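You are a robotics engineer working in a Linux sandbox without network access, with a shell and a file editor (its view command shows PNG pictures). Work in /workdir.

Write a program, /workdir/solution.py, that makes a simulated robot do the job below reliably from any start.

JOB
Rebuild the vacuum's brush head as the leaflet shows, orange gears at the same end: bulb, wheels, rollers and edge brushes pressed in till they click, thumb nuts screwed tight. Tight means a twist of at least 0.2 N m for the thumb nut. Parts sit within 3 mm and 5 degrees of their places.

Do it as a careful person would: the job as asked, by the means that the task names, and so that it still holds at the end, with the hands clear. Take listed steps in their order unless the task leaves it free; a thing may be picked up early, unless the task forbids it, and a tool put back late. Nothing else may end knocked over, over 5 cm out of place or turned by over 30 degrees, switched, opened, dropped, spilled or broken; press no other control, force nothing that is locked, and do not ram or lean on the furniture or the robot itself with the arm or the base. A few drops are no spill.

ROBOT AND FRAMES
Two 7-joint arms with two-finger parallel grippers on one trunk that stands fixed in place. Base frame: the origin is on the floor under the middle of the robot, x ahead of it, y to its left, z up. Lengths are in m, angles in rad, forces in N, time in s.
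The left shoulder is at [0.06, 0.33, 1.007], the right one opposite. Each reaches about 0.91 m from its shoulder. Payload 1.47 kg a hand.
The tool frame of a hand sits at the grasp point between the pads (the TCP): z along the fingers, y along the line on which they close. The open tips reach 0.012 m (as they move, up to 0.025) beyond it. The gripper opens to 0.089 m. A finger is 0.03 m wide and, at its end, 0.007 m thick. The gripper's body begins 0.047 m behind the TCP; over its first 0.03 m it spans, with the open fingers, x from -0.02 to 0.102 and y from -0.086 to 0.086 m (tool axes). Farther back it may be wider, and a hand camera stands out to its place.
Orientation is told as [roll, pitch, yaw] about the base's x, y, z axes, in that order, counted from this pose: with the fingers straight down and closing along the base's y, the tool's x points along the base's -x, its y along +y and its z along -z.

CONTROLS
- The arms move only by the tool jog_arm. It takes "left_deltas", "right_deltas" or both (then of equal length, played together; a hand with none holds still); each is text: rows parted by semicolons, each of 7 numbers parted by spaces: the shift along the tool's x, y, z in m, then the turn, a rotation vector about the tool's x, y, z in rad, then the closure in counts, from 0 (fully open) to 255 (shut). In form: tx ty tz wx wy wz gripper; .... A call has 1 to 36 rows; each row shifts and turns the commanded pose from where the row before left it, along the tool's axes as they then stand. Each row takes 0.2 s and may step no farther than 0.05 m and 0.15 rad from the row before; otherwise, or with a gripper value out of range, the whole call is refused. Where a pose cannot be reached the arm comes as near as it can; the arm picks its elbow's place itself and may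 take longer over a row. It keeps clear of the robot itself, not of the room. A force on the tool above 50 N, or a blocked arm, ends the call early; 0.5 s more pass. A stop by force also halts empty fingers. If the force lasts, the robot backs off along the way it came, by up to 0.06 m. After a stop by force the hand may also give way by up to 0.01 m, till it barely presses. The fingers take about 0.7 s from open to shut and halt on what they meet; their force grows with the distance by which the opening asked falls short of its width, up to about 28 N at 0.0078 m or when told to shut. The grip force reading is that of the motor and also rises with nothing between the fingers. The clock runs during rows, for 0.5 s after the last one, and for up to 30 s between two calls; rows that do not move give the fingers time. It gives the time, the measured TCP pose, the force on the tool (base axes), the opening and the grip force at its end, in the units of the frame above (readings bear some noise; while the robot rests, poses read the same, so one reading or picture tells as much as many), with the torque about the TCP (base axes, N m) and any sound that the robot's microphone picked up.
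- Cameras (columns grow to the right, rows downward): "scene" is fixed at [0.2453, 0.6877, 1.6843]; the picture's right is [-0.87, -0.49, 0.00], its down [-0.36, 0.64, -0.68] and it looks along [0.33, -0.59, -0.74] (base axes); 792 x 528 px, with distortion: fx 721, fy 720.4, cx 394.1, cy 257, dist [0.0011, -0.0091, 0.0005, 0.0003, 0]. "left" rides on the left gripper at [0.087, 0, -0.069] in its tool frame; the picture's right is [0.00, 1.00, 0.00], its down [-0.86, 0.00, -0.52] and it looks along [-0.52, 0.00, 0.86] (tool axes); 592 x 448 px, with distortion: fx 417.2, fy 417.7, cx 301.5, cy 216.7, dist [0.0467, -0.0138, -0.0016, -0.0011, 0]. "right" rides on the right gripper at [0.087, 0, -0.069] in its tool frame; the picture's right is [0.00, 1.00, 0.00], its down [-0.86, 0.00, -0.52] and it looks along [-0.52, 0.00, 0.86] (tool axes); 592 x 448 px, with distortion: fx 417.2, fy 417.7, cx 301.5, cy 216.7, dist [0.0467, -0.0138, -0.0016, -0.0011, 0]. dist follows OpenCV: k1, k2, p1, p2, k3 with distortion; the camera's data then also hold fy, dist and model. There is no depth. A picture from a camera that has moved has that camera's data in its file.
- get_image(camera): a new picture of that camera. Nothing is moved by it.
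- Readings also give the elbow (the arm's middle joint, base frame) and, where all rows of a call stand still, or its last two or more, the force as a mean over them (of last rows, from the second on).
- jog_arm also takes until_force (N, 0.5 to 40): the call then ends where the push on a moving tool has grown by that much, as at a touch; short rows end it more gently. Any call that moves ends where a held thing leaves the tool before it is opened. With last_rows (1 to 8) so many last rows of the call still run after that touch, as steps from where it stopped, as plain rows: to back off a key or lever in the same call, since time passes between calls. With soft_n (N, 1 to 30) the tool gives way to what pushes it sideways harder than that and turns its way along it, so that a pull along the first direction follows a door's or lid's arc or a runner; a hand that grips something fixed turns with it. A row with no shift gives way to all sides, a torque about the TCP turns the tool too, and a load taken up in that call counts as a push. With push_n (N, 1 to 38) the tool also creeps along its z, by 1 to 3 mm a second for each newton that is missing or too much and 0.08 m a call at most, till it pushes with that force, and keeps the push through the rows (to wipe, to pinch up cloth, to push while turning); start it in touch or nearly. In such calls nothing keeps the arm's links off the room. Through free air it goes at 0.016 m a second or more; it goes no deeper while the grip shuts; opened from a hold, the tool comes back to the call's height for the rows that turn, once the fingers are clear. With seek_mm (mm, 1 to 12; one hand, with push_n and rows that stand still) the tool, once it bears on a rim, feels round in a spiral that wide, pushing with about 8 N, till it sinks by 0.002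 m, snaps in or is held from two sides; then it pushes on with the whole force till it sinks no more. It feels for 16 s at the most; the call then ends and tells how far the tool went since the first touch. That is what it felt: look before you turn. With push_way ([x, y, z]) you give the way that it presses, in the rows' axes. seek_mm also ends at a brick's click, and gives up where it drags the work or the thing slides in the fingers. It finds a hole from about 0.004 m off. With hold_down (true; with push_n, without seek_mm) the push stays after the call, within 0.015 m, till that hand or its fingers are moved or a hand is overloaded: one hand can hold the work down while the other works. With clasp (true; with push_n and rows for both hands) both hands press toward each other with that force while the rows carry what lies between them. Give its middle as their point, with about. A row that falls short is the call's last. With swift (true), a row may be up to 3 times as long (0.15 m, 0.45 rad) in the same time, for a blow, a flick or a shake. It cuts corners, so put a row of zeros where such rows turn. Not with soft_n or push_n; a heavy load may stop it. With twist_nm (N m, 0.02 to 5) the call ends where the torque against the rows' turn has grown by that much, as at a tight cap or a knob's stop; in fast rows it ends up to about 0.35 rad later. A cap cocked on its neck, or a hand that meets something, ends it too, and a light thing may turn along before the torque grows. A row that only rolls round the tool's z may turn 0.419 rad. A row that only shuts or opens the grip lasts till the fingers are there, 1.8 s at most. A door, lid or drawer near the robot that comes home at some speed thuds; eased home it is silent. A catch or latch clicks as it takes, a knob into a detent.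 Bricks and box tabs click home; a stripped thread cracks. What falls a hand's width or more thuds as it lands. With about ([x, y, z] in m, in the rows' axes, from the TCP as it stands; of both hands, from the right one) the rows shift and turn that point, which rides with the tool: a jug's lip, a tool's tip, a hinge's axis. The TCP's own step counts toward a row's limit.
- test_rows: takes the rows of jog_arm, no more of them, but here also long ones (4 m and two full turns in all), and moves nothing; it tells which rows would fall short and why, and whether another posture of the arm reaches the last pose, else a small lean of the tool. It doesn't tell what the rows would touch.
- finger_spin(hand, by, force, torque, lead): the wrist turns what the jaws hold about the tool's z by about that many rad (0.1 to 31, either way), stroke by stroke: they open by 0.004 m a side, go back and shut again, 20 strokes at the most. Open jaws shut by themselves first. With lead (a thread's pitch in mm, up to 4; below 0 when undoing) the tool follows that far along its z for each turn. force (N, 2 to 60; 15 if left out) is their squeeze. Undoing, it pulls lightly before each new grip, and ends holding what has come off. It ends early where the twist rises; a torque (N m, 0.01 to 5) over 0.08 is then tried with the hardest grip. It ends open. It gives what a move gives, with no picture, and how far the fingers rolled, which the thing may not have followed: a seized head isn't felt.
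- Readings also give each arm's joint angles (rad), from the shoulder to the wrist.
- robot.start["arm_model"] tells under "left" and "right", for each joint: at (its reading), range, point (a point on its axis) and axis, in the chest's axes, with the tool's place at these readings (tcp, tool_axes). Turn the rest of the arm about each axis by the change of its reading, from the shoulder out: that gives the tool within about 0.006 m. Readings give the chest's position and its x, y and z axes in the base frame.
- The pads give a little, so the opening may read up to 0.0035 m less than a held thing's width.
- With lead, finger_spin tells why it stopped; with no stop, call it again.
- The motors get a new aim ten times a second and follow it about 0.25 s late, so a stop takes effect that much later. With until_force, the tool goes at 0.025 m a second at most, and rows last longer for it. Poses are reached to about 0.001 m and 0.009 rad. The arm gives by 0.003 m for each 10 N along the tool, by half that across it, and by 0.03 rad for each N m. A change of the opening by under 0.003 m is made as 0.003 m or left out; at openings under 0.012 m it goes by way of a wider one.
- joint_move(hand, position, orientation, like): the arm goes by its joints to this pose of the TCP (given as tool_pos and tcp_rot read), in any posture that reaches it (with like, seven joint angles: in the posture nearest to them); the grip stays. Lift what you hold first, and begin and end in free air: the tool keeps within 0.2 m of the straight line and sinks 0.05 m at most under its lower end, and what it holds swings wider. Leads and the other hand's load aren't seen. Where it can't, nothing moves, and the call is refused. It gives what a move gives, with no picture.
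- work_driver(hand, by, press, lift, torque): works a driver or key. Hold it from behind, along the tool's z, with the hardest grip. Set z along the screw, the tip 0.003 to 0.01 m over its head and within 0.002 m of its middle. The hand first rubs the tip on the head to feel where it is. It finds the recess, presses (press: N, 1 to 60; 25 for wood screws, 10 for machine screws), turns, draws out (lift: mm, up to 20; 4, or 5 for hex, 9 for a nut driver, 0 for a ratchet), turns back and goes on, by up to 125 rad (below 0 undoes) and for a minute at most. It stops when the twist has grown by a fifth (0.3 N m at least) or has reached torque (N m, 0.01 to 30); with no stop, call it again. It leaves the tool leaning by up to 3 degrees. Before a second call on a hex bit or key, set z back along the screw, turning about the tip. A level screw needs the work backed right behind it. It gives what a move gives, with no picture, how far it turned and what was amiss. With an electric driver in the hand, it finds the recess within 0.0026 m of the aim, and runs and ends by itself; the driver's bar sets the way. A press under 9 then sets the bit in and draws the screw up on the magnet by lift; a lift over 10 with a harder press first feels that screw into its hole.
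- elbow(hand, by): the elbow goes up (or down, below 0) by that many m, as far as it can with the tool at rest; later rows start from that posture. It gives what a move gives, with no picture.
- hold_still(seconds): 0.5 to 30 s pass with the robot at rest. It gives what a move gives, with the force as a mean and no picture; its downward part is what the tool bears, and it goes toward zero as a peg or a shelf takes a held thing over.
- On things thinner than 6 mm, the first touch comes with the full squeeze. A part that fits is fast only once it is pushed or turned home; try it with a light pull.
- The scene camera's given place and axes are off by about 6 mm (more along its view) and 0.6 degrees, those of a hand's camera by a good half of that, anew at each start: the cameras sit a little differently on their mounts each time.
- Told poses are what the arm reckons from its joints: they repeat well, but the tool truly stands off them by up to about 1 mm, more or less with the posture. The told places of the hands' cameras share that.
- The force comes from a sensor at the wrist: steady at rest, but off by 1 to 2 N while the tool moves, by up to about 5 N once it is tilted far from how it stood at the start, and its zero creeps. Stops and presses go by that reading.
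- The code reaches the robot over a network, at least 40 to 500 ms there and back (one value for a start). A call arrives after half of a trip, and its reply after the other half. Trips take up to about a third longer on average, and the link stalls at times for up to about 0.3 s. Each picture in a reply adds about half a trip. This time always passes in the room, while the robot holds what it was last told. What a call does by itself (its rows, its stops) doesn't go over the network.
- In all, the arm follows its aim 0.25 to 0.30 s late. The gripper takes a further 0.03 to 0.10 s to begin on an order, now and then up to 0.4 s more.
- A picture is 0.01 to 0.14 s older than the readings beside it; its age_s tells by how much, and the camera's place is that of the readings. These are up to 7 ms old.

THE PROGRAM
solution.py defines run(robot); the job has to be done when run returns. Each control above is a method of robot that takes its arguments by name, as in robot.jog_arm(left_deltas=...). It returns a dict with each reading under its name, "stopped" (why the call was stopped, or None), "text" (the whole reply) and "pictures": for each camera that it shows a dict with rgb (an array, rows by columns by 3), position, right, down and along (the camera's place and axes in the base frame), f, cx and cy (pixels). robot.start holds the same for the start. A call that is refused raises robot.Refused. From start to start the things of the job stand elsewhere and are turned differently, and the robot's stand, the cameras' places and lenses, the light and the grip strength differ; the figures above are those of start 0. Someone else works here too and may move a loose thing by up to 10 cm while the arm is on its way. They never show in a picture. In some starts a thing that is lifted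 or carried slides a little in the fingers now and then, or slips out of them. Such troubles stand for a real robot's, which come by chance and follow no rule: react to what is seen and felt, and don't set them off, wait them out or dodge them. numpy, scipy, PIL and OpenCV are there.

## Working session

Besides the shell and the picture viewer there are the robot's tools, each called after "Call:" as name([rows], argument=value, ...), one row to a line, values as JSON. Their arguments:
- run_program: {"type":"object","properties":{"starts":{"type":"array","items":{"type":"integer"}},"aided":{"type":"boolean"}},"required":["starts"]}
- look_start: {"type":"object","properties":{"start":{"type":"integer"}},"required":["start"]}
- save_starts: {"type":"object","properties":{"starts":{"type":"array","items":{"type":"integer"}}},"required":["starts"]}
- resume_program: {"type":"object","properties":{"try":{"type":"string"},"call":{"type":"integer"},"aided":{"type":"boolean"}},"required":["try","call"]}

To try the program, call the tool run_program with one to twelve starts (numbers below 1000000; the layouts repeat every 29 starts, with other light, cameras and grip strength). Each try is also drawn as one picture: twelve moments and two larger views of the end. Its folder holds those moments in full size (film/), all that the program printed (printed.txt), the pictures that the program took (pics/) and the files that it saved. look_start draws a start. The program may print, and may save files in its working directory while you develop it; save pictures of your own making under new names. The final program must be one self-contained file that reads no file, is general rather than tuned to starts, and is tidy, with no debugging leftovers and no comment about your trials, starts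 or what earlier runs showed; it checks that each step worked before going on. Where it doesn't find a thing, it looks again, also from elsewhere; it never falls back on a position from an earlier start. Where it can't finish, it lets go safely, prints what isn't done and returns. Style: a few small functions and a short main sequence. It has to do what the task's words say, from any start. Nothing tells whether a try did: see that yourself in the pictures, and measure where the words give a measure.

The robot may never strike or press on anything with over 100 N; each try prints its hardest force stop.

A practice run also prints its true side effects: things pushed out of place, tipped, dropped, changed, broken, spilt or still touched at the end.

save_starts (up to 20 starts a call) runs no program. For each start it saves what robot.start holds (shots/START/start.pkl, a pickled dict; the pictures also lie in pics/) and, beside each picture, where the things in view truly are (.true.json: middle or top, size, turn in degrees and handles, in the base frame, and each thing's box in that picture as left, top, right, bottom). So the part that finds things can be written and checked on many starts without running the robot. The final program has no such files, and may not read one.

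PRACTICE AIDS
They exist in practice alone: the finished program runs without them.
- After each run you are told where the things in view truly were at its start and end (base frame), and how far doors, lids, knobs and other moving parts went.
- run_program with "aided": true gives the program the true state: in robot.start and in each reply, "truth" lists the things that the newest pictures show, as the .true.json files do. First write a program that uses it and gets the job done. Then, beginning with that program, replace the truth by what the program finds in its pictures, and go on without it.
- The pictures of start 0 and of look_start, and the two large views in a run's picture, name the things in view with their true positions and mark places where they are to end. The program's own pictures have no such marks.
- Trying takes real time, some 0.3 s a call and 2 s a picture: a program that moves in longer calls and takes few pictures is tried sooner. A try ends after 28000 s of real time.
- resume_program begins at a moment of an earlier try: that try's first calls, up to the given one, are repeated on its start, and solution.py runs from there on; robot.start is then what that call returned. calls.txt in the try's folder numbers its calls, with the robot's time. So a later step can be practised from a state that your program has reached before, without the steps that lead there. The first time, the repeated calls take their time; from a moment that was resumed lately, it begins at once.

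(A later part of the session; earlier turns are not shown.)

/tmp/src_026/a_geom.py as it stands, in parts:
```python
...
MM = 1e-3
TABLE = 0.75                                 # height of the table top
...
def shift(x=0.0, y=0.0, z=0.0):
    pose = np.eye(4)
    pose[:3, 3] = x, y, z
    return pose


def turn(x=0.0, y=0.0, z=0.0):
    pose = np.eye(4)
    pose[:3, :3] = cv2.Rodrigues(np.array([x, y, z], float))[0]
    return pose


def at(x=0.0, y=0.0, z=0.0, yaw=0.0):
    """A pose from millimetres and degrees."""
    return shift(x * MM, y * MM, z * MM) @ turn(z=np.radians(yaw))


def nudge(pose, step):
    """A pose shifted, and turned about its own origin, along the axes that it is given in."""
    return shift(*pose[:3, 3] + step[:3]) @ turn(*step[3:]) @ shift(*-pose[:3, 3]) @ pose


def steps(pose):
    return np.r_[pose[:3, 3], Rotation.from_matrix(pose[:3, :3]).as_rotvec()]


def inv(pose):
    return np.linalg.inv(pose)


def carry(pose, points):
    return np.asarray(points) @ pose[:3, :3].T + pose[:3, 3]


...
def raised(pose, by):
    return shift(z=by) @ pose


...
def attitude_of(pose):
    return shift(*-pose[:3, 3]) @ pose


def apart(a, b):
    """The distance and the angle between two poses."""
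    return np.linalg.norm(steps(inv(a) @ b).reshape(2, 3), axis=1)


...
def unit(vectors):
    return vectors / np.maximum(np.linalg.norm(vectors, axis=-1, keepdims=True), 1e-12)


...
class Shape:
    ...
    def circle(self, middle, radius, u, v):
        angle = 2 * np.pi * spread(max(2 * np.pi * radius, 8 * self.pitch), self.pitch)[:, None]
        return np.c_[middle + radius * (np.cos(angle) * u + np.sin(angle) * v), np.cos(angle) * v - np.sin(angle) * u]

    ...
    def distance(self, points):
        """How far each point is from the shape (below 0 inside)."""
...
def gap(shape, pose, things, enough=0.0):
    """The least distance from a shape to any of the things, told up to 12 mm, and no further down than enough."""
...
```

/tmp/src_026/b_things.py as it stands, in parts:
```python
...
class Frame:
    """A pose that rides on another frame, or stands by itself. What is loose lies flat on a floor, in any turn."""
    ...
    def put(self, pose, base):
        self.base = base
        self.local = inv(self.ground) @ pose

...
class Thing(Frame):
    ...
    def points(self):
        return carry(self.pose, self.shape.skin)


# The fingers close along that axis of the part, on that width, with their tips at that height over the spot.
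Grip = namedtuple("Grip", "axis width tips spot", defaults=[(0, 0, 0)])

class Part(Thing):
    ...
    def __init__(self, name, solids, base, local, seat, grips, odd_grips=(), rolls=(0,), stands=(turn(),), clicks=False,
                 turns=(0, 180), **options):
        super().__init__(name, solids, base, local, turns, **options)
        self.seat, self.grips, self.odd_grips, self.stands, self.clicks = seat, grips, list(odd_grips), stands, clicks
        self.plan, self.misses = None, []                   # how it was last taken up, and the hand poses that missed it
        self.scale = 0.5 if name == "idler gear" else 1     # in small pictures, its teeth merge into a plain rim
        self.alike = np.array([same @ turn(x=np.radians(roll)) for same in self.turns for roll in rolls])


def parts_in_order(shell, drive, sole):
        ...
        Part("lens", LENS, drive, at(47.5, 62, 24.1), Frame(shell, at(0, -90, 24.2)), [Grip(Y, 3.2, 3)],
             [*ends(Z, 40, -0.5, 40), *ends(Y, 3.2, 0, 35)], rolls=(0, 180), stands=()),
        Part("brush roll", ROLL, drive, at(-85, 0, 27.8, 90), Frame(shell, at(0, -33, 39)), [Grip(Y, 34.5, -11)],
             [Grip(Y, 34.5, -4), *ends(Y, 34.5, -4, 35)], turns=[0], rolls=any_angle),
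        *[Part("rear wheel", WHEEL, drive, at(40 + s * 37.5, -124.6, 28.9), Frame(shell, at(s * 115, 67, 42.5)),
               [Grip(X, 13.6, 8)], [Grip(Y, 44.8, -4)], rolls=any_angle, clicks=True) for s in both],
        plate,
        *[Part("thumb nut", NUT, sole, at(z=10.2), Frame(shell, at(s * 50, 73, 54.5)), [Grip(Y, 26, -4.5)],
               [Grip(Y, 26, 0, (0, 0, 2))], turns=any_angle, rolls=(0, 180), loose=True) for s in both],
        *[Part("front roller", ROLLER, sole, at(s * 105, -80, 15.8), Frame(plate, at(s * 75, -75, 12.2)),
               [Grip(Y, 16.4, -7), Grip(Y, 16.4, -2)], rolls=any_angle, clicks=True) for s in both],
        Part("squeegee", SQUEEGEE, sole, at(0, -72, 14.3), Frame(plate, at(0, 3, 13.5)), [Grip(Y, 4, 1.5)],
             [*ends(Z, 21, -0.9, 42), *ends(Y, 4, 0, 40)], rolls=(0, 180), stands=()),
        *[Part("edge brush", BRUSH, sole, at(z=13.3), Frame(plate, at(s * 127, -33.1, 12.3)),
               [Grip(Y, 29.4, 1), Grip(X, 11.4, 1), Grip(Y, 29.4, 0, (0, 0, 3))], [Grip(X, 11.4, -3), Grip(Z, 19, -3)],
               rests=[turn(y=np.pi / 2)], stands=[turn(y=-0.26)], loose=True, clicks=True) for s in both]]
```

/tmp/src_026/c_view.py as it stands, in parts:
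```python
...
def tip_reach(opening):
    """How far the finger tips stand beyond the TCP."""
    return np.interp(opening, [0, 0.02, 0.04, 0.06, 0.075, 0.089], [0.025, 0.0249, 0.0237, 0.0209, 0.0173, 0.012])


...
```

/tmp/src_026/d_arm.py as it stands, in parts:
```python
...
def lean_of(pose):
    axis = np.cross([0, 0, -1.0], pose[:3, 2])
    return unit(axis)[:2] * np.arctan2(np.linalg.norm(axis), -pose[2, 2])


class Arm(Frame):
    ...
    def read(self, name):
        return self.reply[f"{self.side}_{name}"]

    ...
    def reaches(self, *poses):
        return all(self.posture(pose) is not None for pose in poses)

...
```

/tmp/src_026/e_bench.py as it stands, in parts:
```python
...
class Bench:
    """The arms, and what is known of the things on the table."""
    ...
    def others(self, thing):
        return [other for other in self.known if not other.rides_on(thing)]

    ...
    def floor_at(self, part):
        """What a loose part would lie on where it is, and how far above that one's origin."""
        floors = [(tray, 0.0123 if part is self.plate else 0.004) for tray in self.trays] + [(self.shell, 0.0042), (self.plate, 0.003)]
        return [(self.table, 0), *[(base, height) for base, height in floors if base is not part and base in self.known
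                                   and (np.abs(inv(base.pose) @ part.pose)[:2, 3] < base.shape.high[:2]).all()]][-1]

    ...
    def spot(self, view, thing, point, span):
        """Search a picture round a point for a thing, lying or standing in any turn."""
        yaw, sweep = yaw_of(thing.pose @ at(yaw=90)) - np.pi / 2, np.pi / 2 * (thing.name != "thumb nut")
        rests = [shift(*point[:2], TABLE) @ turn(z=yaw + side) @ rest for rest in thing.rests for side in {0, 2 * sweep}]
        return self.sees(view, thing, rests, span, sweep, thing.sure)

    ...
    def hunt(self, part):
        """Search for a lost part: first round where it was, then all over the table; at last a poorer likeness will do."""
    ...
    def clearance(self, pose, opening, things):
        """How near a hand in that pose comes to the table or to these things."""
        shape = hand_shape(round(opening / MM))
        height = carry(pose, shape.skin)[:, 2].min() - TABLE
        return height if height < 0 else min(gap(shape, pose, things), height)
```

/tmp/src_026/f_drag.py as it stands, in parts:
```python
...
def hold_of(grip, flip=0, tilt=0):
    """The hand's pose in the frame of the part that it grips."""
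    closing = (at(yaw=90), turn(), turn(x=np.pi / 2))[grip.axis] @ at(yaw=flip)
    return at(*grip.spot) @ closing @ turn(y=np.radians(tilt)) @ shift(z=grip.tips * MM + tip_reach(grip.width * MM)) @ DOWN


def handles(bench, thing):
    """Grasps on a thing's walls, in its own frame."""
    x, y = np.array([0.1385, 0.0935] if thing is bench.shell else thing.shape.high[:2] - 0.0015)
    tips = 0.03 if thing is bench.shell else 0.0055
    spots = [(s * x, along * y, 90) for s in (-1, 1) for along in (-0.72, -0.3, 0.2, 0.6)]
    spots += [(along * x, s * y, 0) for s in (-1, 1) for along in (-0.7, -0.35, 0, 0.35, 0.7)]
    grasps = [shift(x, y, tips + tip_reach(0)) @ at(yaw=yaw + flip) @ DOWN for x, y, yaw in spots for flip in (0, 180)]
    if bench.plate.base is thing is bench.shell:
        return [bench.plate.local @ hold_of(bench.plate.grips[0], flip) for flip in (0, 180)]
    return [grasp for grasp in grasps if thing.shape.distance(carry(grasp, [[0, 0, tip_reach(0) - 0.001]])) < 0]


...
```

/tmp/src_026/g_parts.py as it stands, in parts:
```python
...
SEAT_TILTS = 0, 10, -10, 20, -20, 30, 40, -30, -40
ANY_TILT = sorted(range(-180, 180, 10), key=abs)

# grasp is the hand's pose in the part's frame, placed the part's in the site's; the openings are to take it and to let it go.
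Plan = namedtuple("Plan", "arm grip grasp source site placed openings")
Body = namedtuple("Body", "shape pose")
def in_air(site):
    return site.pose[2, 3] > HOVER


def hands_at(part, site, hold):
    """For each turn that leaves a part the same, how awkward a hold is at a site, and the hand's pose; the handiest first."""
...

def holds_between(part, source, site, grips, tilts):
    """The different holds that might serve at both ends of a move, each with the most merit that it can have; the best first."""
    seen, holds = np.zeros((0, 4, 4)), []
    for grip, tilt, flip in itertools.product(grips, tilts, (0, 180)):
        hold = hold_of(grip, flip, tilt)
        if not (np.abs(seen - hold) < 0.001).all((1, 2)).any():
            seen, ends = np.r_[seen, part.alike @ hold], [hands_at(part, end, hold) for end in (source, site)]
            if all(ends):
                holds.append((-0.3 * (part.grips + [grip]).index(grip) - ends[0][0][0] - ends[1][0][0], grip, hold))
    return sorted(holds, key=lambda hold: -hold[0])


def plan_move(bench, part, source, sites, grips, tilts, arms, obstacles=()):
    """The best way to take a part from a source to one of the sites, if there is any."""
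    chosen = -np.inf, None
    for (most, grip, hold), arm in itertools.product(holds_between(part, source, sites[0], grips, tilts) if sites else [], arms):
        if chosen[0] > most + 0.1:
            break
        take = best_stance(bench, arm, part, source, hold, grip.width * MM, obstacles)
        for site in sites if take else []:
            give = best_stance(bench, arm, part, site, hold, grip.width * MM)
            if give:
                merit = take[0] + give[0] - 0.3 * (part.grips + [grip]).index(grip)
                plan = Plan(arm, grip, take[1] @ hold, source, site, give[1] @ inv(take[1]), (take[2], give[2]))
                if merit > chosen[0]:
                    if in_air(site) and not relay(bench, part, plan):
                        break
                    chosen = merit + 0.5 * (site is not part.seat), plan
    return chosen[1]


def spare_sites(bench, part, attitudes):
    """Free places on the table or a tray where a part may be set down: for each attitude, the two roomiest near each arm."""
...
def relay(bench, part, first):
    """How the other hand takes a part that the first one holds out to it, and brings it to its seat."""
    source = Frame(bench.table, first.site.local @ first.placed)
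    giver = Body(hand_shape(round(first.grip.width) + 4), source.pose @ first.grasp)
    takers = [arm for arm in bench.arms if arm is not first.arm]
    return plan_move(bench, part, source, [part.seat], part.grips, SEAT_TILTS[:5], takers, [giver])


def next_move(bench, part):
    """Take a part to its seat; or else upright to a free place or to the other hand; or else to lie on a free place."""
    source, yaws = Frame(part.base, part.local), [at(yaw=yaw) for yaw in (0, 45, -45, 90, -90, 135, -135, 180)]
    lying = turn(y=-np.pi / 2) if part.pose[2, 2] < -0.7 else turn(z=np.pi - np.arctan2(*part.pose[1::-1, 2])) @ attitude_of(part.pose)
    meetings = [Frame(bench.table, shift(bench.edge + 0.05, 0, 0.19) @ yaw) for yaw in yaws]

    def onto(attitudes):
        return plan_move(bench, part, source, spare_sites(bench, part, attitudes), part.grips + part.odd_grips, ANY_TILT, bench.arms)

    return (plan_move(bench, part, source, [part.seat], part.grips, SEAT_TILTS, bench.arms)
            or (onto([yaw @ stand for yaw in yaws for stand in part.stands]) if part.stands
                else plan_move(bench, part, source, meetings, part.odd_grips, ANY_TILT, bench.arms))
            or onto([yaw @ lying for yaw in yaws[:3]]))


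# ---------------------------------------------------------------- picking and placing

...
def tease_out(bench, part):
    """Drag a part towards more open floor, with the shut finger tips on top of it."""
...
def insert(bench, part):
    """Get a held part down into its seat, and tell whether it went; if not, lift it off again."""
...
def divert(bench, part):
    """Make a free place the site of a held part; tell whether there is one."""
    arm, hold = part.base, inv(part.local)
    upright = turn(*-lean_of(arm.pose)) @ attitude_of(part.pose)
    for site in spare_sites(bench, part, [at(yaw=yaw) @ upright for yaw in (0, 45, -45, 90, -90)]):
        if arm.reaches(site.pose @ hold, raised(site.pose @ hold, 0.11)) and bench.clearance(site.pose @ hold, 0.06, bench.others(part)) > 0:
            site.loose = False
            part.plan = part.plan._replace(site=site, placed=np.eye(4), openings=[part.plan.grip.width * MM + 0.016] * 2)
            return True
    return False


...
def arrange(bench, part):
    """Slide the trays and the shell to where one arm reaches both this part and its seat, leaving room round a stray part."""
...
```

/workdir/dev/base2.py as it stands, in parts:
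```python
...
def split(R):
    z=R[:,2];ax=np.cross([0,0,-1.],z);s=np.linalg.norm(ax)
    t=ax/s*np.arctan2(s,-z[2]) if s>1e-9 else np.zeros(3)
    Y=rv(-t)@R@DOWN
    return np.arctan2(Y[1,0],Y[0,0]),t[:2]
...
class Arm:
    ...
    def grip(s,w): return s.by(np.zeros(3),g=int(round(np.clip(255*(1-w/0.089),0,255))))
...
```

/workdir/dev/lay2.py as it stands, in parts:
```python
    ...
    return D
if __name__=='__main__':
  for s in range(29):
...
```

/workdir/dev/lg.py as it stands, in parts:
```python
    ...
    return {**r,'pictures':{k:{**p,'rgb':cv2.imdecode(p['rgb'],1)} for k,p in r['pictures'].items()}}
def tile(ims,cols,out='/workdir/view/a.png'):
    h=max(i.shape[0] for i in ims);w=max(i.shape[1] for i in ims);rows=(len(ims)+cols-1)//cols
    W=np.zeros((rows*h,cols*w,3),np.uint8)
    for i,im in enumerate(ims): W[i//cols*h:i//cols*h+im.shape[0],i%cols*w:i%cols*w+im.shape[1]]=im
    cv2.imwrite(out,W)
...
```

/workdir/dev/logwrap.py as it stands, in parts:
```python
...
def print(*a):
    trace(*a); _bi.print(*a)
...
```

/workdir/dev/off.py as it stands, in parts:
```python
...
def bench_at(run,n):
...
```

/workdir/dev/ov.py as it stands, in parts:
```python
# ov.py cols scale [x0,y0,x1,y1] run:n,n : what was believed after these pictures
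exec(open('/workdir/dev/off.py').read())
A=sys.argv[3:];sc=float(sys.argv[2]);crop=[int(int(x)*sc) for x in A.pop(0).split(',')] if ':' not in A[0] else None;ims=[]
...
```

```bash
cd /workdir; cat > dev/mc.py <<'EOF'
# Monte-Carlo of the planner on fallen parts:  mc.py "k,k,.." seed0 seed1
exec(open('/workdir/dev/off.py').read())
from scipy.spatial import ConvexHull
RUNS=[('024_start297',33),('026_start302',33),('024_start315',33),('026_start309',33)]
def lean(P): return round(np.degrees(np.linalg.norm(lean_of(P))))
def tell(b,part,p):
    kind='SEAT' if p.site is part.seat else 'AIR' if in_air(p.site) else ('STAND' if p.site.pose[2,2]>.9 else 'LAY')+str(np.round(p.site.pose[:2,3],2))
    return '%s %s %s%s %d>%d'%(kind,p.arm.side[0],'XYZ'[p.grip.axis],str(tuple(p.grip[2:])).replace(' ',''),lean(p.source.pose@p.grasp),lean(p.site.pose@p.placed@p.grasp))
def topple(part,R):
    S=part.shape.skin; com=np.array([-.002,0,0]) if part.name=='motor' else np.zeros(3)
    n=R[2,:3].copy()
    for size in np.geomspace(.06,.001,12):
        for _ in range(60):
            u=unit(np.cross(n,[.3,.5,.81]));v=np.cross(n,u);c=unit(np.array([n+size*(np.cos(a)*u+np.sin(a)*v) for a in np.arange(16)*np.pi/8]+[n]))
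            h=(-(S-com)@c.T).max(0);i=h.argmin()
            if h[i]>h[-1]-2e-6: break
            n=c[i]
    w=R[:3,:3]@n;ax=np.cross(w,[0,0,1.]);return turn(*unit(ax)*np.arctan2(np.linalg.norm(ax),w[2]))@attitude_of(R)
def rest(b,part,xy,R):
    part.put(shift(*xy,TABLE)@R,b.table);fl,h=b.floor_at(part)
    part.put(raised(part.pose,fl.pose[2,3]+h-part.points[:,2].min()),fl)
    part.put(max(part.pose@part.alike,key=lambda q:q[2,2]-abs(q[2,1])),fl);part.loose=False
def slide(b,thing,goal,via=None):
    if not (apart(thing.pose,goal)<[.009,.09]).all(): thing.put(goal,b.table)
Bench.hunt=lambda s,p:(s.known.append(p),p.put(p.pose,s.floor_at(p)[0]))
def case(k,seed):
    rng=np.random.default_rng(seed*100+k);b=bench_at(*RUNS[seed%4]);part=b.parts[k]
    for q in b.parts[:k]: q.put(q.seat.pose,q.seat.base);q.loose=False
    arrange(b,part);a,z=part.pose[:2,3],part.seat.pose[:2,3];part.plan=None
    b.known.remove(part)
    while True:
        xy=a+(z-a)*rng.uniform(-.1,1.1).clip(0,1) if False else a+(z-a)*np.clip(rng.uniform(-.2,1.2),0,1)+rng.normal(0,.035,2)
        R=np.eye(4);R[:3,:3]=Rotation.random(random_state=rng.integers(1<<30)).as_matrix()
        if k==10: R=at(yaw=-90+rng.normal(0,20))
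        R=topple(part,R);rest(b,part,xy,R)
        if np.ptp(part.points[:,2])<.08 and xy[0]>b.edge+.005 and gap(part.shape,raised(part.pose,.0006),b.known)>0: break
    b.known.append(part);return b,part
def fake_tease(b,part):
    class A:
        def __init__(s,a): s.a=a;s.side=a.side;s.pose=np.eye(4);s.way=np.zeros(3)
        def __getattr__(s,n): return getattr(s.a,n)
        def travel(s,p,**k): s.pose=s.aim=p
        def move(s,*p,**k): s.pose=s.aim=p[-1] if p else s.pose
        def rise(s,*a,**k): pass
        def push(s,n,*p,**k): P.append((s.pose,p[-1]))
        def park(s): pass
    P=[];arms=b.arms;b.arms=tuple(map(A,arms));tease_out(b,part);b.arms=arms
    for s,e in P:
        start=part.pose;d=steps(e@inv(s))[5]
        for f in np.linspace(0,1,11)[1:]:
            q=nudge(start,f*np.r_[(e-s)[:3,3],0,0,d])
            if gap(part.shape,raised(q,.0006),b.known)<0: break
            part.put(q,b.table)
    b.hunt(part);return 'TEASE%s'%np.round((part.pose-start)[:2,3]*1e3) if P else 'NOTEASE'
def chain(b,part,n=6):
    out=[]
    for _ in range(n):
        t0=time.time();arrange(b,part);p=next_move(b,part);T=' %.0fs'%(time.time()-t0)
        if not p: out.append(fake_tease(b,part)+T);continue
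        out.append(tell(b,part,p)+T)
        if in_air(p.site): out.append(tell(b,part,relay(b,part,p)));return True,out
        if p.site is part.seat: return True,out
        pose=p.site.pose@p.placed;part.plan=p;rest(b,part,pose[:2,3],topple(part,pose))
    return False,out
def where(b,part): return '%s e%.2f %s up%s'%(getattr(part.base,'name','table'),b.edge,np.round(part.local[:2,3]*1e3).astype(int),np.round(part.pose[2,:3],1))
if __name__=='__main__':
    for k in map(int,sys.argv[1].split(',')):
        for seed in range(int(sys.argv[2]),int(sys.argv[3])):
            b,part=case(k,seed);w=where(b,part);ok,out=chain(b,part)
            print('ok  ' if ok else 'DEAD',k,seed,part.name[:6],w,'|',' | '.join(out),flush=True)
EOF
export OMP_NUM_THREADS=1; (timeout 400 python3 dev/mc.py 3,0,1,2 0 5 > /tmp/mcA.txt 2>&1 &) ; timeout 400 python3 dev/mc.py 16,15,13,11,8 0 5 > /tmp/mcB.txt 2>&1; cat /tmp/mcA.txt /tmp/mcB.txt
```

```text
DEAD 3 0 bearin table e0.48 [567 245] up[-1. -0.  0.] | LAY[0.73 0.21] l Y(0,(0,0,0)) 0>0 0s | LAY[0.73 0.22] l Y(0,(0,0,0)) 0>0 0s | LAY[0.73 0.22] l Y(0,(0,0,0)) 0>0 0s | LAY[0.73 0.22] l Y(0,(0,0,0)) 0>0 0s | LAY[0.73 0.22] l Y(0,(0,0,0)) 0>0 0s | LAY[0.73 0.22] l Y(0,(0,0,0)) 0>0 0s
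ok   3 1 bearin shell e0.53 [ 31 -56] up[ 1. -0.  0.] | LAY[0.61 0.6 ] l Y(-1,(0,0,8)) 0>0 1s | STAND[0.6 0.6] l Y(0,(0,0,0)) 30>60 1s | SEAT l X(11.8,(0,0,0)) 0>0 0s
ok   3 2 bearin shell e0.48 [ 51 -42] up[-1.  0.  0.] | LAY[ 0.56 -0.14] l Y(0,(0,0,0)) 0>0 1s | STAND[ 0.55 -0.15] l Y(0,(0,0,0)) 30>60 1s | SEAT l X(11.8,(0,0,0)) 0>0 0s
ok   3 3 bearin table e0.53 [ 568 -163] up[-0.  1.  0.] | STAND[ 0.6  -0.21] r X(11.8,(0,0,0)) 60>30 1s | SEAT r X(11.8,(0,0,0)) 0>0 0s
DEAD 3 4 bearin table e0.48 [571 243] up[-1.  0.  0.] | LAY[0.73 0.21] l Y(0,(0,0,0)) 0>0 0s | LAY[0.73 0.22] l Y(0,(0,0,0)) 0>0 0s | LAY[0.73 0.22] l Y(0,(0,0,0)) 0>0 0s | LAY[0.73 0.22] l Y(0,(0,0,0)) 0>0 0s | LAY[0.73 0.22] l Y(0,(0,0,0)) 0>0 0s | LAY[0.73 0.22] l Y(0,(0,0,0)) 0>0 0s
DEAD 0 0 circui shell e0.48 [-100    3] up[ 0. -1.  0.] | TEASE[-3. -5.] 2s | TEASE[0. 0.] 2s | TEASE[0. 0.] 2s | TEASE[0. 0.] 2s | TEASE[0. 0.] 2s | TEASE[0. 0.] 3s
ok   0 1 circui shell e0.53 [-43 -40] up[-0. -1.  0.] | AIR l X(-1.5,(0,0,-8)) 10>80 1s | SEAT r Y(-5,(0,0,0)) 20>20
ok   0 2 circui shell e0.48 [-53 -43] up[-0.  1.  0.] | AIR r X(-1.5,(0,0,-8)) 20>70 0s | SEAT l Y(-5,(0,0,0)) 0>0
DEAD 0 3 circui shell e0.53 [-78  59] up[ 0. -0. -1.] | TEASE[-26.  15.] 0s | TEASE[-26.  15.] 0s | TEASE[ 26. -15.] 0s | TEASE[-26.  15.] 0s | TEASE[ 26. -15.] 0s | TEASE[-26.  15.] 0s
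ok   0 4 circui drive tray e0.48 [83 -3] up[1. 0. 0.] | AIR l Z(-1.5,(29,0,0)) 2>90 0s | SEAT r Y(-5,(0,0,0)) 0>0
ok   1 0 bulb table e0.48 [597 248] up[1.  0.1 0.1] | AIR l Y(-3,(0,0,-19)) 4>80 1s | SEAT r Y(-2,(0,0,4)) 0>0
ok   1 1 bulb drive tray e0.53 [101 -16] up[-1.   0.1  0.1] | TEASE[ 0. 30.] 2s | LAY[0.61 0.59] l Y(-2,(0,0,4)) 8>8 3s | AIR l Y(-3,(0,0,-19)) 7>80 1s | SEAT r Y(-2,(0,0,4)) 0>0
ok   1 2 bulb shell e0.48 [-68 -30] up[-1.   0.1  0.1] | LAY[0.73 0.19] l Y(-2,(0,0,4)) 8>8 2s | LAY[0.73 0.2 ] l Y(-2,(0,0,4)) 7>7 1s | AIR l Y(-3,(0,0,-19)) 6>80 1s | SEAT r Y(-2,(0,0,4)) 0>0
ok   1 3 bulb drive tray e0.53 [10 -2] up[ 1.  -0.   0.1] | LAY[0.61 0.36] l Y(-2,(0,0,4)) 3>3 1s | LAY[0.61 0.36] l Y(-2,(0,0,4)) 10>10 2s | AIR l Y(-3,(0,0,-19)) 3>80 1s | SEAT r Y(-2,(0,0,4)) 0>0
ok   1 4 bulb shell e0.48 [-11 -48] up[-1.   0.1  0.1] | LAY[ 0.56 -0.17] l Y(-2,(0,0,4)) 13>13 3s | AIR r Y(-3,(0,0,-19)) 7>80 1s | SEAT l Y(-2,(0,0,4)) 0>0
ok   2 0 idler  drive tray e0.48 [ 71 -81] up[0.9 0.  0.5] | TEASE[-15.  26.] 5s | TEASE[-30.   0.] 4s | SEAT l Y(-3,(0,0,0)) 26>40 1s
ok   2 1 idler  drive tray e0.53 [-45  13] up[0.9 0.  0.5] | STAND[0.61 0.6 ] l Y(-3,(0,0,0)) 25>40 4s | SEAT l Y(-3,(0,0,0)) 0>0 0s
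ok   2 2 idler  drive tray e0.48 [41 -9] up[-0.  -0.1  1. ] | SEAT l Y(-3,(0,0,0)) 12>10 1s
ok   2 3 idler  drive tray e0.53 [-43   0] up[-0.   0.1  1. ] | STAND[0.67 0.4 ] l X(4,(0,0,0)) 5>0 3s | SEAT l Y(-3,(0,0,0)) 0>0 1s
DEAD 2 4 idler  shell e0.48 [121  20] up[0.9 0.  0.5] | TEASE[23. 13.] 6s | TEASE[-23. -13.] 7s | TEASE[23. 13.] 6s | TEASE[-23. -13.] 7s | TEASE[23. 13.] 7s | TEASE[-23. -13.] 7s
ok   16 0 edge b sole tray e0.48 [-103 -108] up[-1.  0.  0.] | LAY[ 0.68 -0.37] r Z(-3,(0,0,0)) 0>0 1s | STAND[ 0.68 -0.37] r Y(1,(0,0,0)) 30>45 2s | SEAT r Y(1,(0,0,0)) 0>0 0s
ok   16 1 edge b sole tray e0.53 [  49 -128] up[-0. -0.  1.] | SEAT r Y(1,(0,0,0)) 0>0 0s
ok   16 2 edge b sole plate e0.48 [83 38] up[ 1.  0. -0.] | STAND[ 0.68 -0.39] r Y(1,(0,0,0)) 30>45 1s | SEAT r Y(1,(0,0,0)) 0>0 0s
ok   16 3 edge b sole tray e0.53 [-119 -118] up[0. 0. 1.] | SEAT r Y(1,(0,0,0)) 0>0 0s
ok   16 4 edge b sole tray e0.48 [ 131 -111] up[-1.  0.  0.] | STAND[ 0.68 -0.37] r Y(1,(0,0,0)) 30>45 1s | SEAT r Y(1,(0,0,0)) 0>0 0s
ok   15 0 squeeg sole tray e0.48 [-58 -61] up[ 0.  -0.1  1. ] | SEAT r Y(1.5,(0,0,0)) 7>0 0s
ok   15 1 squeeg sole tray e0.53 [ 33 -20] up[0. 0. 1.] | SEAT r Y(1.5,(0,0,0)) 1>0 0s
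ok   15 2 squeeg sole tray e0.48 [-75 -59] up[-0.   0.3  1. ] | SEAT r Y(1.5,(0,0,0)) 16>0 0s
ok   15 3 squeeg sole plate e0.53 [51 24] up[-0.  1.  0.] | AIR r Z(-0.9,(42,0,0)) 0>90 0s | SEAT l Y(1.5,(0,0,0)) 0>0
ok   15 4 squeeg sole plate e0.48 [135  27] up[-0.  1.  0.] | AIR r Z(-0.9,(42,0,0)) 0>90 0s | SEAT l Y(1.5,(0,0,0)) 0>0
ok   13 0 front  sole plate e0.48 [107 -87] up[-0.  0.  1.] | SEAT r Y(-7,(0,0,0)) 2>0 0s
ok   13 1 front  sole tray e0.53 [-135  -39] up[-0.   0.1  1. ] | SEAT r Y(-2,(0,0,0)) 16>0 1s
ok   13 2 front  table e0.48 [ 499 -250] up[-0.   0.1  1. ] | SEAT r Y(-2,(0,0,0)) 4>0 0s
DEAD 13 3 front  sole tray e0.53 [-118 -107] up[-0.  0.  1.] | TEASE[-26.  15.] 4s | TEASE[30.  0.] 5s | TEASE[-30.   0.] 5s | TEASE[30.  0.] 5s | TEASE[-30.   0.] 4s | TEASE[30.  0.] 5s
ok   13 4 front  sole tray e0.48 [  72 -104] up[-0.   0.1  1. ] | SEAT r Y(-2,(0,0,0)) 4>0 1s
ok   11 0 thumb  sole tray e0.48 [   7 -142] up[-0.  0.  1.] | STAND[ 0.68 -0.37] r Y(0,(0,0,2)) 0>0 6s | SEAT r Y(-4.5,(0,0,0)) 0>0 0s
ok   11 1 thumb  table e0.53 [ 764 -142] up[-0.  0.  1.] | SEAT r Y(-4.5,(0,0,0)) 10>10 1s
DEAD 11 2 thumb  sole tray e0.48 [  -5 -114] up[ 1.  -0.1  0. ] | LAY[ 0.68 -0.36] r Y(-4.5,(0,0,0)) 6>6 5s | LAY[ 0.68 -0.36] r Y(-4.5,(0,0,0)) 6>6 3s | LAY[ 0.68 -0.36] r Y(-4.5,(0,0,0)) 6>6 3s | LAY[ 0.68 -0.36] r Y(-4.5,(0,0,0)) 6>6 3s | LAY[ 0.68 -0.36] r Y(-4.5,(0,0,0)) 6>6 3s | LAY[ 0.68 -0.36] r Y(-4.5,(0,0,0)) 6>6 3s
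DEAD 11 3 thumb  sole tray e0.53 [-35 -99] up[-1.   0.1  0. ] | LAY[ 0.62 -0.35] r Y(-4.5,(0,0,0)) 8>8 5s | LAY[ 0.62 -0.35] r Y(-4.5,(0,0,0)) 8>8 4s | LAY[ 0.62 -0.35] r Y(-4.5,(0,0,0)) 8>8 4s | LAY[ 0.62 -0.35] r Y(-4.5,(0,0,0)) 8>8 4s | LAY[ 0.62 -0.35] r Y(-4.5,(0,0,0)) 8>8 4s | LAY[ 0.62 -0.35] r Y(-4.5,(0,0,0)) 8>8 4s
ok   11 4 thumb  table e0.48 [ 695 -156] up[ 0. -0.  1.] | SEAT r Y(-4.5,(0,0,0)) 0>0 0s
ok   8 0 rear w table e0.48 [584 255] up[-1.   0.   0.3] | STAND[0.55 0.6 ] l Y(-4,(0,0,0)) 16>60 1s | SEAT l X(8,(0,0,0)) 1>0 0s
ok   8 1 rear w shell e0.53 [-79   1] up[ 1.  -0.   0.3] | TEASE[3. 5.] 6s | LAY[0.68 0.48] l Y(-4,(0,0,0)) 17>17 7s | STAND[0.69 0.48] l Y(-4,(0,0,0)) 33>40 3s | SEAT l X(8,(0,0,0)) 10>10 0s
ok   8 2 rear w drive tray e0.48 [ 70 -93] up[-0.   0.2  1. ] | SEAT l X(8,(0,0,0)) 11>0 0s
ok   8 3 rear w shell e0.53 [-14   2] up[-1. -0.  0.] | TEASE[ 0. 30.] 9s | LAY[0.69 0.43] l Y(-4,(0,0,0)) 0>0 6s | STAND[0.68 0.43] l Y(-4,(0,0,0)) 40>50 3s | SEAT l X(8,(0,0,0)) 10>10 0s
DEAD 8 4 rear w shell e0.48 [ 58 -70] up[-0.   0.1  1. ] | TEASE[  0. -30.] 7s | TEASE[ 0. 30.] 5s | TEASE[  0. -30.] 5s | TEASE[ 0. 30.] 5s | TEASE[  0. -30.] 6s | TEASE[ 0. 30.] 5s
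```

```bash
cd /workdir; cat > dev/mcd.py <<'EOF'
# draw a Monte-Carlo case from above, and tell why holds fail:  mcd.py k,seed ...
import sys;A=sys.argv[1:];sys.argv=sys.argv[:1]
exec(open('/workdir/dev/mc.py').read().split("if __name__")[0])
def draw(b,part,size=.3,px=420):
    im=np.full((px,px,3),255,np.uint8);c=part.pose[:2,3]
    for t in sorted(b.known,key=lambda t:t is part):
        for p in t.points:
            u=(px/2-(p[:2]-c)[::-1]/size*px).astype(int);h=int(np.clip((p[2]-TABLE)/.06,0,1)*255)
            cv2.circle(im,tuple(u.tolist()),1,(0,0,255) if t is part else (255-h,200-h*3//4,0),-1)
    y=int(px/2-(b.edge-c[0])/size*px);cv2.line(im,(0,y),(px,y),(0,0,0));return im
ims=[]
for a in A:
    k,seed=map(int,a.split(','));b,part=case(k,seed);arrange(b,part);print(a,part.name,where(b,part),np.round(part.pose[:3,3],3))
    ims.append(draw(b,part));cv2.putText(ims[-1],a,(5,20),0,.6,(0,0,0));src=Frame(part.base,part.local)
    for g in part.grips+part.odd_grips:
        res=[]
        for tilt,flip in itertools.product(ANY_TILT,(0,180)):
            for aw,hand,same in hands_at(part,src,hold_of(g,flip,tilt))[:3]:
                res.append((b.clearance(raised(hand,.002),g.width*MM+.005,[Body(part.shape,part.pose),*b.others(part)]),lean(hand),any(x.reaches(hand) for x in b.arms)))
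        print('   ',tuple(g),[(round(r[0]*1e3,1),r[1],r[2]) for r in sorted(res)[::-1][:3]])
while len(ims)%3: ims.append(ims[0]*0)
cv2.imwrite('/workdir/view/a.png',np.vstack([np.hstack(ims[i:i+3]) for i in range(0,len(ims),3)]))
EOF
OMP_NUM_THREADS=1 timeout 500 python3 dev/mcd.py 0,0 0,3 2,4 13,3 8,4 3,0
```

```text
0,0 circuit board shell e0.48 [-100    3] up[ 0. -1.  0.] [0.58 0.16 0.76]
    (1, 6, -5, (0, 0, 0)) []
    (0, 60, -1.5, (0, 0, -8)) [(np.float64(-1.0), 40, True), (np.float64(-1.0), 40, False), (np.float64(-2.9), 50, True)]
    (2, 37.4, -1.5, (29, 0, 0)) [(np.float64(-1.6), 40, True), (np.float64(-1.6), 40, True), (np.float64(-3.2), 40, True)]
    (2, 37.4, -1.5, (-29, 0, 0)) [(np.float64(-1.6), 40, True), (np.float64(-1.6), 40, True), (np.float64(-2.4), 20, True)]
0,3 circuit board shell e0.53 [-78  59] up[ 0. -0. -1.] [0.69 0.14 0.77]
    (1, 6, -5, (0, 0, 0)) [(np.float64(2.4), 2, True), (np.float64(2.4), 10, True), (np.float64(2.4), 2, True)]
    (0, 60, -1.5, (0, 0, -8)) [(np.float64(-3.6), 12, True), (np.float64(-3.6), 12, True), (np.float64(-3.7), 8, True)]
    (2, 37.4, -1.5, (29, 0, 0)) []
    (2, 37.4, -1.5, (-29, 0, 0)) []
2,4 idler gear shell e0.48 [121  20] up[0.9 0.  0.5] [ 0.6  -0.06  0.77]
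    (1, 30, -10, (0, 0, 0)) [(np.float64(-0.3), 43, True), (np.float64(-0.3), 43, True), (np.float64(-0.3), 43, True)]
    (1, 30, -3, (0, 0, 0)) [(np.float64(-0.2), 55, True), (np.float64(-0.2), 55, True), (np.float64(-0.2), 55, True)]
    (0, 10.4, 4, (0, 0, 0)) [(np.float64(-5.2), 63, True), (np.float64(-5.2), 63, True), (np.float64(-5.2), 63, True)]
13,3 front roller sole tray e0.53 [-118 -107] up[-0.  0.  1.] [ 0.63 -0.27  0.76]
    (1, 16.4, -7, (0, 0, 0)) [(np.float64(-0.0), 10, False), (np.float64(-0.0), 10, False), (np.float64(-0.0), 10, False)]
    (1, 16.4, -2, (0, 0, 0)) [(np.float64(0.4), 20, True), (np.float64(0.4), 20, False), (np.float64(0.4), 20, False)]
8,4 rear wheel shell e0.48 [ 58 -70] up[-0.   0.1  1. ] [0.51 0.   0.78]
    (0, 13.6, 8, (0, 0, 0)) [(np.float64(-3.0), 15, True), (np.float64(-3.0), 15, True), (np.float64(-3.0), 15, True)]
    (1, 44.8, -4, (0, 0, 0)) [(np.float64(-0.6), 42, False), (np.float64(-0.6), 42, False), (np.float64(-0.6), 42, False)]
3,0 bearing block table e0.48 [567 245] up[-1. -0.  0.] [0.57 0.24 0.76]
    (1, 26.2, 0, (0, 0, 0)) [(np.float64(2.4), 10, True), (np.float64(2.4), 10, True), (np.float64(2.4), 10, True)]
    (0, 12.2, 11.8, (0, 0, 0)) []
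    (1, 26.2, -1, (0, 0, 8)) [(np.float64(2.4), 0, True), (np.float64(2.4), 0, True), (np.float64(2.4), 0, True)]
    (1, 26.2, -1, (0, 0, -8)) [(np.float64(2.4), 0, True), (np.float64(2.4), 10, True), (np.float64(2.4), 10, True)]
    (0, 12.2, -1, (0, 0, 8)) []
    (0, 12.2, -1, (0, 0, -8)) []
```

View /workdir/view/a.png

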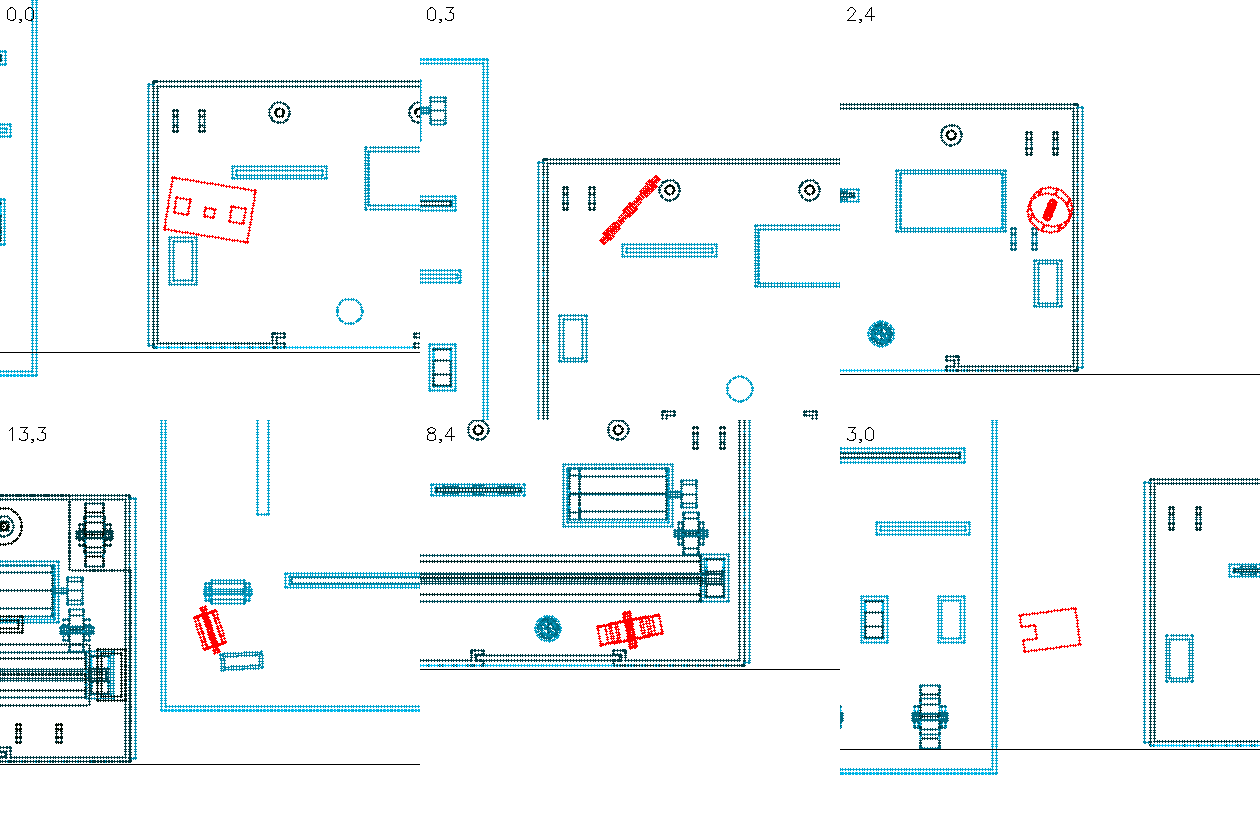

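```bash
cd /workdir; cat dev/ed.py; cat > /tmp/e1.py <<'EOF'
import sys;sys.path.insert(0,'/workdir/dev')
from ed import *
import re
def rep(f,a,b):
    p='/workdir/src/'+f;s=open(p).read();assert s.count(a)==1,(f,a,s.count(a));open(p,'w').write(s.replace(a,b))
def span(f,a,z,b):
    p='/workdir/src/'+f;s=open(p).read();i=s.index(a);j=s.index(z,i);open(p,'w').write(s[:i]+b+s[j:])
rep('b_things.py','''# The fingers close along that axis of the part, on that width, with their tips at that height over the spot.
Grip = namedtuple("Grip", "axis width tips spot", defaults=[(0, 0, 0)])''','''# The fingers close along that axis of the part, on that width, with their tips at that height over the spot, or short of it.
Grip = namedtuple("Grip", "axis width tips spot short", defaults=[(0, 0, 0), 0])''')
rep('b_things.py','''        self.seat, self.grips, self.odd_grips, self.stands, self.clicks = seat, grips, list(odd_grips), stands, clicks
''','''        self.seat, self.grips, self.stands, self.clicks = seat, grips, stands, clicks
        self.all_grips = [grip._replace(short=short) for short in (0, 4, 8) for grip in (*grips, *odd_grips)]
''')
rep('b_things.py','''turns=any_angle, rolls=(0, 180), loose=True)''','''turns=any_angle, rolls=(0, 180), stands=[turn(), turn(y=0.7)], loose=True)''')
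rep('f_drag.py','shift(z=grip.tips * MM + tip_reach','shift(z=(grip.tips + grip.short) * MM + tip_reach')
rep('f_drag.py','''        return [bench.plate.local @ hold_of(bench.plate.grips[0], flip) for flip in (0, 180)]''',
'''        return [bench.plate.local @ at(x) @ hold_of(bench.plate.grips[0], flip) for x in (-45, 0, 45) for flip in (0, 180)]''')
span('g_parts.py','def holds_between','def plan_move','''def bite(part, grip, hold):
    """The area with which either finger bears on a part, in square millimetres."""
    pads = np.mgrid[-14:15:2, -1:2:2, -23:0:2].transpose(2, 1, 3, 0) * [1, grip.width / 2 - 1.2, 1] * MM
    return min(4 * (part.shape.distance(carry(hold @ shift(z=tip_reach(grip.width * MM)), pad.reshape(-1, 3))) < 0).sum() for pad in pads)


def drawback(part, grip):
    return 0.3 * (part.grips + [grip]).index(grip) + 0.08 * grip.short


@functools.cache
def holds(part, grips, tilts):
    """The different ways in which a hand may hold a part."""
    seen, found = np.zeros((0, 4, 4)), []
    for grip, tilt, flip in itertools.product(grips, tilts, (0, 180)):
        hold = hold_of(grip, flip, tilt)
        if not (np.abs(seen - hold) < 0.001).all((1, 2)).any() and (not grip.short or bite(part, grip, hold) > 60):
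            seen = np.r_[seen, part.alike @ hold]
            found.append((grip, hold))
    return found


def holds_between(part, source, sites, grips, tilts):
    """The holds that might serve at both ends of a move, each with the most merit that it can have; the best first."""
    rated, ends = [], {tuple(site.pose[2, :3].round(1)): site for site in sites}.values()
    for grip, hold in holds(part, tuple(grips), tuple(tilts)):
        takes, gives = hands_at(part, source, hold), [option[0] for end in ends for option in hands_at(part, end, hold)[:1]]
        if takes and gives:
            rated.append((-drawback(part, grip) - takes[0][0] - min(gives), grip, hold))
    return sorted(rated, key=lambda hold: -hold[0])


''')
rep('g_parts.py','holds_between(part, source, sites[0], grips, tilts) if sites else [], arms)','holds_between(part, source, sites, grips, tilts), arms)')
rep('g_parts.py','merit = take[0] + give[0] - 0.3 * (part.grips + [grip]).index(grip)','merit = take[0] + give[0] - drawback(part, grip)')
span('g_parts.py','def next_move','# ---------------------------------------------------------------- picking','''def onward(bench, part, source):
    """A move from a source to the part's seat; or else upright to a free place, or to the other hand if it cannot stand."""
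    if part.stands:
        sites = spare_sites(bench, part, [yaw @ stand for yaw in YAWS for stand in part.stands])
    else:
        sites = [Frame(bench.table, shift(bench.edge + 0.05, 0, 0.19) @ yaw) for yaw in YAWS]
    return (plan_move(bench, part, source, [part.seat], part.grips, SEAT_TILTS[:1 if part.name == "thumb nut" else None], bench.arms)
            or plan_move(bench, part, source, sites, part.all_grips, ANY_TILT, bench.arms))


def next_move(bench, part):
    """Take a part onward from where it is, or else lay it on a free place from which that can be done."""
    source = Frame(part.base, part.local)
    lying = turn(y=-np.pi / 2) if part.pose[2, 2] < -0.7 else turn(z=np.pi - np.arctan2(*part.pose[1::-1, 2])) @ attitude_of(part.pose)

    def onto(sites):
        return plan_move(bench, part, source, sites, part.all_grips, ANY_TILT, bench.arms)

    plan = onward(bench, part, source)
    if not plan and onto(sites := spare_sites(bench, part, [yaw @ lying for yaw in YAWS])):
        plans = (onto([site]) for site in sites if onward(bench, part, site))
        plan = next(filter(None, plans), None)
    return plan


''')
rep('g_parts.py','''ANY_TILT = sorted(range(-180, 180, 10), key=abs)
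''','''ANY_TILT = sorted(range(-180, 180, 10), key=abs)
YAWS = [at(yaw=yaw) for yaw in (0, 45, -45, 90, -90, 135, -135, 180)]
''')
rep('g_parts.py','[at(yaw=yaw) @ upright for yaw in (0, 45, -45, 90, -90)]','[yaw @ upright for yaw in YAWS[:5]]')
EOF
python3 /tmp/e1.py; grep -n "odd_grips" src/*.py; export OMP_NUM_THREADS=1; (timeout 400 python3 dev/mc.py 3,1 0 8 > /tmp/mcA.txt 2>&1 &) ; timeout 400 python3 dev/mc.py 11,16,8 0 5 > /tmp/mcB.txt 2>&1; cat /tmp/mcA.txt /tmp/mcB.txt | cut -c1-260
```

```text
def sub(p,*pairs):
    s=open(p).read()
    for a,b in pairs:
        assert s.count(a)==1,(p,a,s.count(a)); s=s.replace(a,b)
    open(p,'w').write(s)
def between(p,a,b,new):
    s=open(p).read();i=s.index(a);j=s.index(b,i+1) if b else len(s);open(p,'w').write(s[:i]+new+s[j:])
src/b_things.py:106:    def __init__(self, name, solids, base, local, seat, grips, odd_grips=(), rolls=(0,), stands=(turn(),), clicks=False,
src/b_things.py:110:        self.all_grips = [grip._replace(short=short) for short in (0, 4, 8) for grip in (*grips, *odd_grips)]
ok   3 0 bearin table e0.48 [567 245] up[-1. -0.  0.] | STAND[0.56 0.59] l Y(0,(0,0,0),8) 50>40 1s | SEAT l X(11.8,(0,0,0),0) 0>0 0s
ok   3 1 bearin shell e0.53 [ 31 -56] up[ 1. -0.  0.] | LAY[ 0.61 -0.17] r Y(-1,(0,0,8),0) 0>0 4s | STAND[ 0.6  -0.17] l Y(0,(0,0,0),0) 30>60 1s | SEAT r X(11.8,(0,0,0),0) 0>0 0s
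ok   3 2 bearin shell e0.48 [ 51 -42] up[-1.  0.  0.] | STAND[ 0.55 -0.15] l Y(0,(0,0,0),8) 50>40 3s | SEAT l X(11.8,(0,0,0),0) 0>0 0s
ok   3 3 bearin table e0.53 [ 568 -163] up[-0.  1.  0.] | STAND[ 0.6  -0.21] r X(11.8,(0,0,0),0) 60>30 1s | SEAT r X(11.8,(0,0,0),0) 0>0 0s
ok   3 4 bearin table e0.48 [571 243] up[-1.  0.  0.] | LAY[0.56 0.23] l Y(0,(0,0,0),0) 0>0 2s | STAND[ 0.64 -0.17] r Y(0,(0,0,0),0) 30>60 1s | SEAT r X(11.8,(0,0,0),0) 0>0 0s
ok   3 5 bearin shell e0.53 [ 94 -42] up[-0.  1. -0.] | LAY[ 0.61 -0.18] r X(11.8,(0,0,0),0) 0>0 2s | STAND[ 0.61 -0.18] l X(11.8,(0,0,0),0) 60>30 1s | SEAT r X(11.8,(0,0,0),0) 0>0 0s
ok   3 6 bearin drive tray e0.48 [ 45 -89] up[ 0. -1.  0.] | LAY[0.73 0.2 ] l X(-1,(0,0,-8),0) 0>0 4s | STAND[ 0.55 -0.14] l X(-1,(0,0,-8),4) 50>40 3s | SEAT r X(11.8,(0,0,0),0) 0>0 0s
ok   3 7 bearin shell e0.53 [-65 -48] up[ 1. -0. -0.] | STAND[ 0.6  -0.17] l Y(0,(0,0,0),0) 30>60 2s | SEAT r X(11.8,(0,0,0),0) 0>0 0s
ok   1 0 bulb table e0.48 [597 248] up[1.  0.1 0.1] | AIR l Y(-3,(0,0,-19),0) 4>80 15s | SEAT r Y(-2,(0,0,4),0) 0>0
ok   1 1 bulb drive tray e0.53 [101 -16] up[-1.   0.1  0.1] | TEASE[ 0. 30.] 6s | LAY[0.61 0.59] l Y(-2,(0,0,4),0) 8>8 35s | AIR l Y(-3,(0,0,-19),0) 7>80 10s | SEAT r Y(-2,(0,0,4),0) 0>0
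ok   1 2 bulb shell e0.48 [-68 -30] up[-1.   0.1  0.1] | AIR l Y(-3,(0,0,-19),4) 17>70 24s | SEAT r Y(-2,(0,0,4),0) 10>10
ok   1 3 bulb drive tray e0.53 [10 -2] up[ 1.  -0.   0.1] | LAY[0.61 0.36] l Y(-2,(0,0,4),0) 3>3 37s | AIR l Y(-3,(0,0,-19),4) 16>70 14s | SEAT r Y(-2,(0,0,4),0) 0>0
ok   11 0 thumb  sole tray e0.48 [   7 -142] up[-0.  0.  1.] | STAND[ 0.68 -0.37] r Y(0,(0,0,2),0) 0>0 6s | SEAT r Y(-4.5,(0,0,0),0) 0>0 0s
ok   11 1 thumb  table e0.53 [ 764 -142] up[-0.  0.  1.] | STAND[ 0.69 -0.17] r Y(-4.5,(0,0,0),0) 10>10 16s | SEAT r Y(-4.5,(0,0,0),0) 0>0 0s
ok   11 2 thumb  sole tray e0.48 [  -5 -114] up[ 1.  -0.1  0. ] | LAY[ 0.68 -0.38] r Y(-4.5,(0,0,0),0) 31>20 4s | SEAT r Y(-4.5,(0,0,0),0) 0>0 0s
ok   11 3 thumb  sole tray e0.53 [-35 -99] up[-1.   0.1  0. ] | LAY[ 0.62 -0.35] r Y(-4.5,(0,0,0),0) 23>30 3s | SEAT r Y(-4.5,(0,0,0),0) 0>0 1s
ok   11 4 thumb  table e0.48 [ 695 -156] up[ 0. -0.  1.] | SEAT r Y(-4.5,(0,0,0),0) 0>0 0s
ok   16 0 edge b sole tray e0.48 [-103 -108] up[-1.  0.  0.] | LAY[ 0.68 -0.37] r Z(-3,(0,0,0),0) 0>0 3s | STAND[ 0.68 -0.37] r Y(1,(0,0,0),0) 30>45 1s | SEAT r Y(1,(0,0,0),0) 0>0 0s
ok   16 1 edge b sole tray e0.53 [  49 -128] up[-0. -0.  1.] | SEAT r Y(1,(0,0,0),0) 0>0 0s
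ok   16 2 edge b sole plate e0.48 [83 38] up[ 1.  0. -0.] | STAND[ 0.68 -0.39] r Y(1,(0,0,0),0) 30>45 2s | SEAT r Y(1,(0,0,0),0) 0>0 0s
ok   16 3 edge b sole tray e0.53 [-119 -118] up[0. 0. 1.] | SEAT r Y(1,(0,0,0),0) 0>0 0s
ok   16 4 edge b sole tray e0.48 [ 131 -111] up[-1.  0.  0.] | STAND[ 0.68 -0.37] r Y(1,(0,0,0),0) 30>45 1s | SEAT r Y(1,(0,0,0),0) 0>0 0s
ok   8 0 rear w table e0.48 [584 255] up[-1.   0.   0.3] | STAND[0.55 0.6 ] l Y(-4,(0,0,0),0) 16>60 1s | SEAT l X(8,(0,0,0),0) 1>0 0s
ok   8 1 rear w shell e0.53 [-79   1] up[ 1.  -0.   0.3] | TEASE[3. 5.] 14s | LAY[0.68 0.48] l Y(-4,(0,0,0),0) 17>17 83s | STAND[0.69 0.48] l Y(-4,(0,0,0),0) 33>40 3s | SEAT l X(8,(0,0,0),0) 10>10 0s
ok   8 2 rear w drive tray e0.48 [ 70 -93] up[-0.   0.2  1. ] | SEAT l X(8,(0,0,0),0) 11>0 0s
ok   8 3 rear w shell e0.53 [-14   2] up[-1. -0.  0.] | TEASE[ 0. 30.] 17s | LAY[0.69 0.43] l Y(-4,(0,0,0),0) 0>0 17s | STAND[0.68 0.43] l Y(-4,(0,0,0),0) 40>50 3s | SEAT l X(8,(0,0,0),0) 10>10 0s
ok   8 4 rear w shell e0.48 [ 58 -70] up[-0.   0.1  1. ] | STAND[ 0.56 -0.16] l X(8,(0,0,0),8) 5>10 7s | SEAT l X(8,(0,0,0),0) 0>0 0s
```

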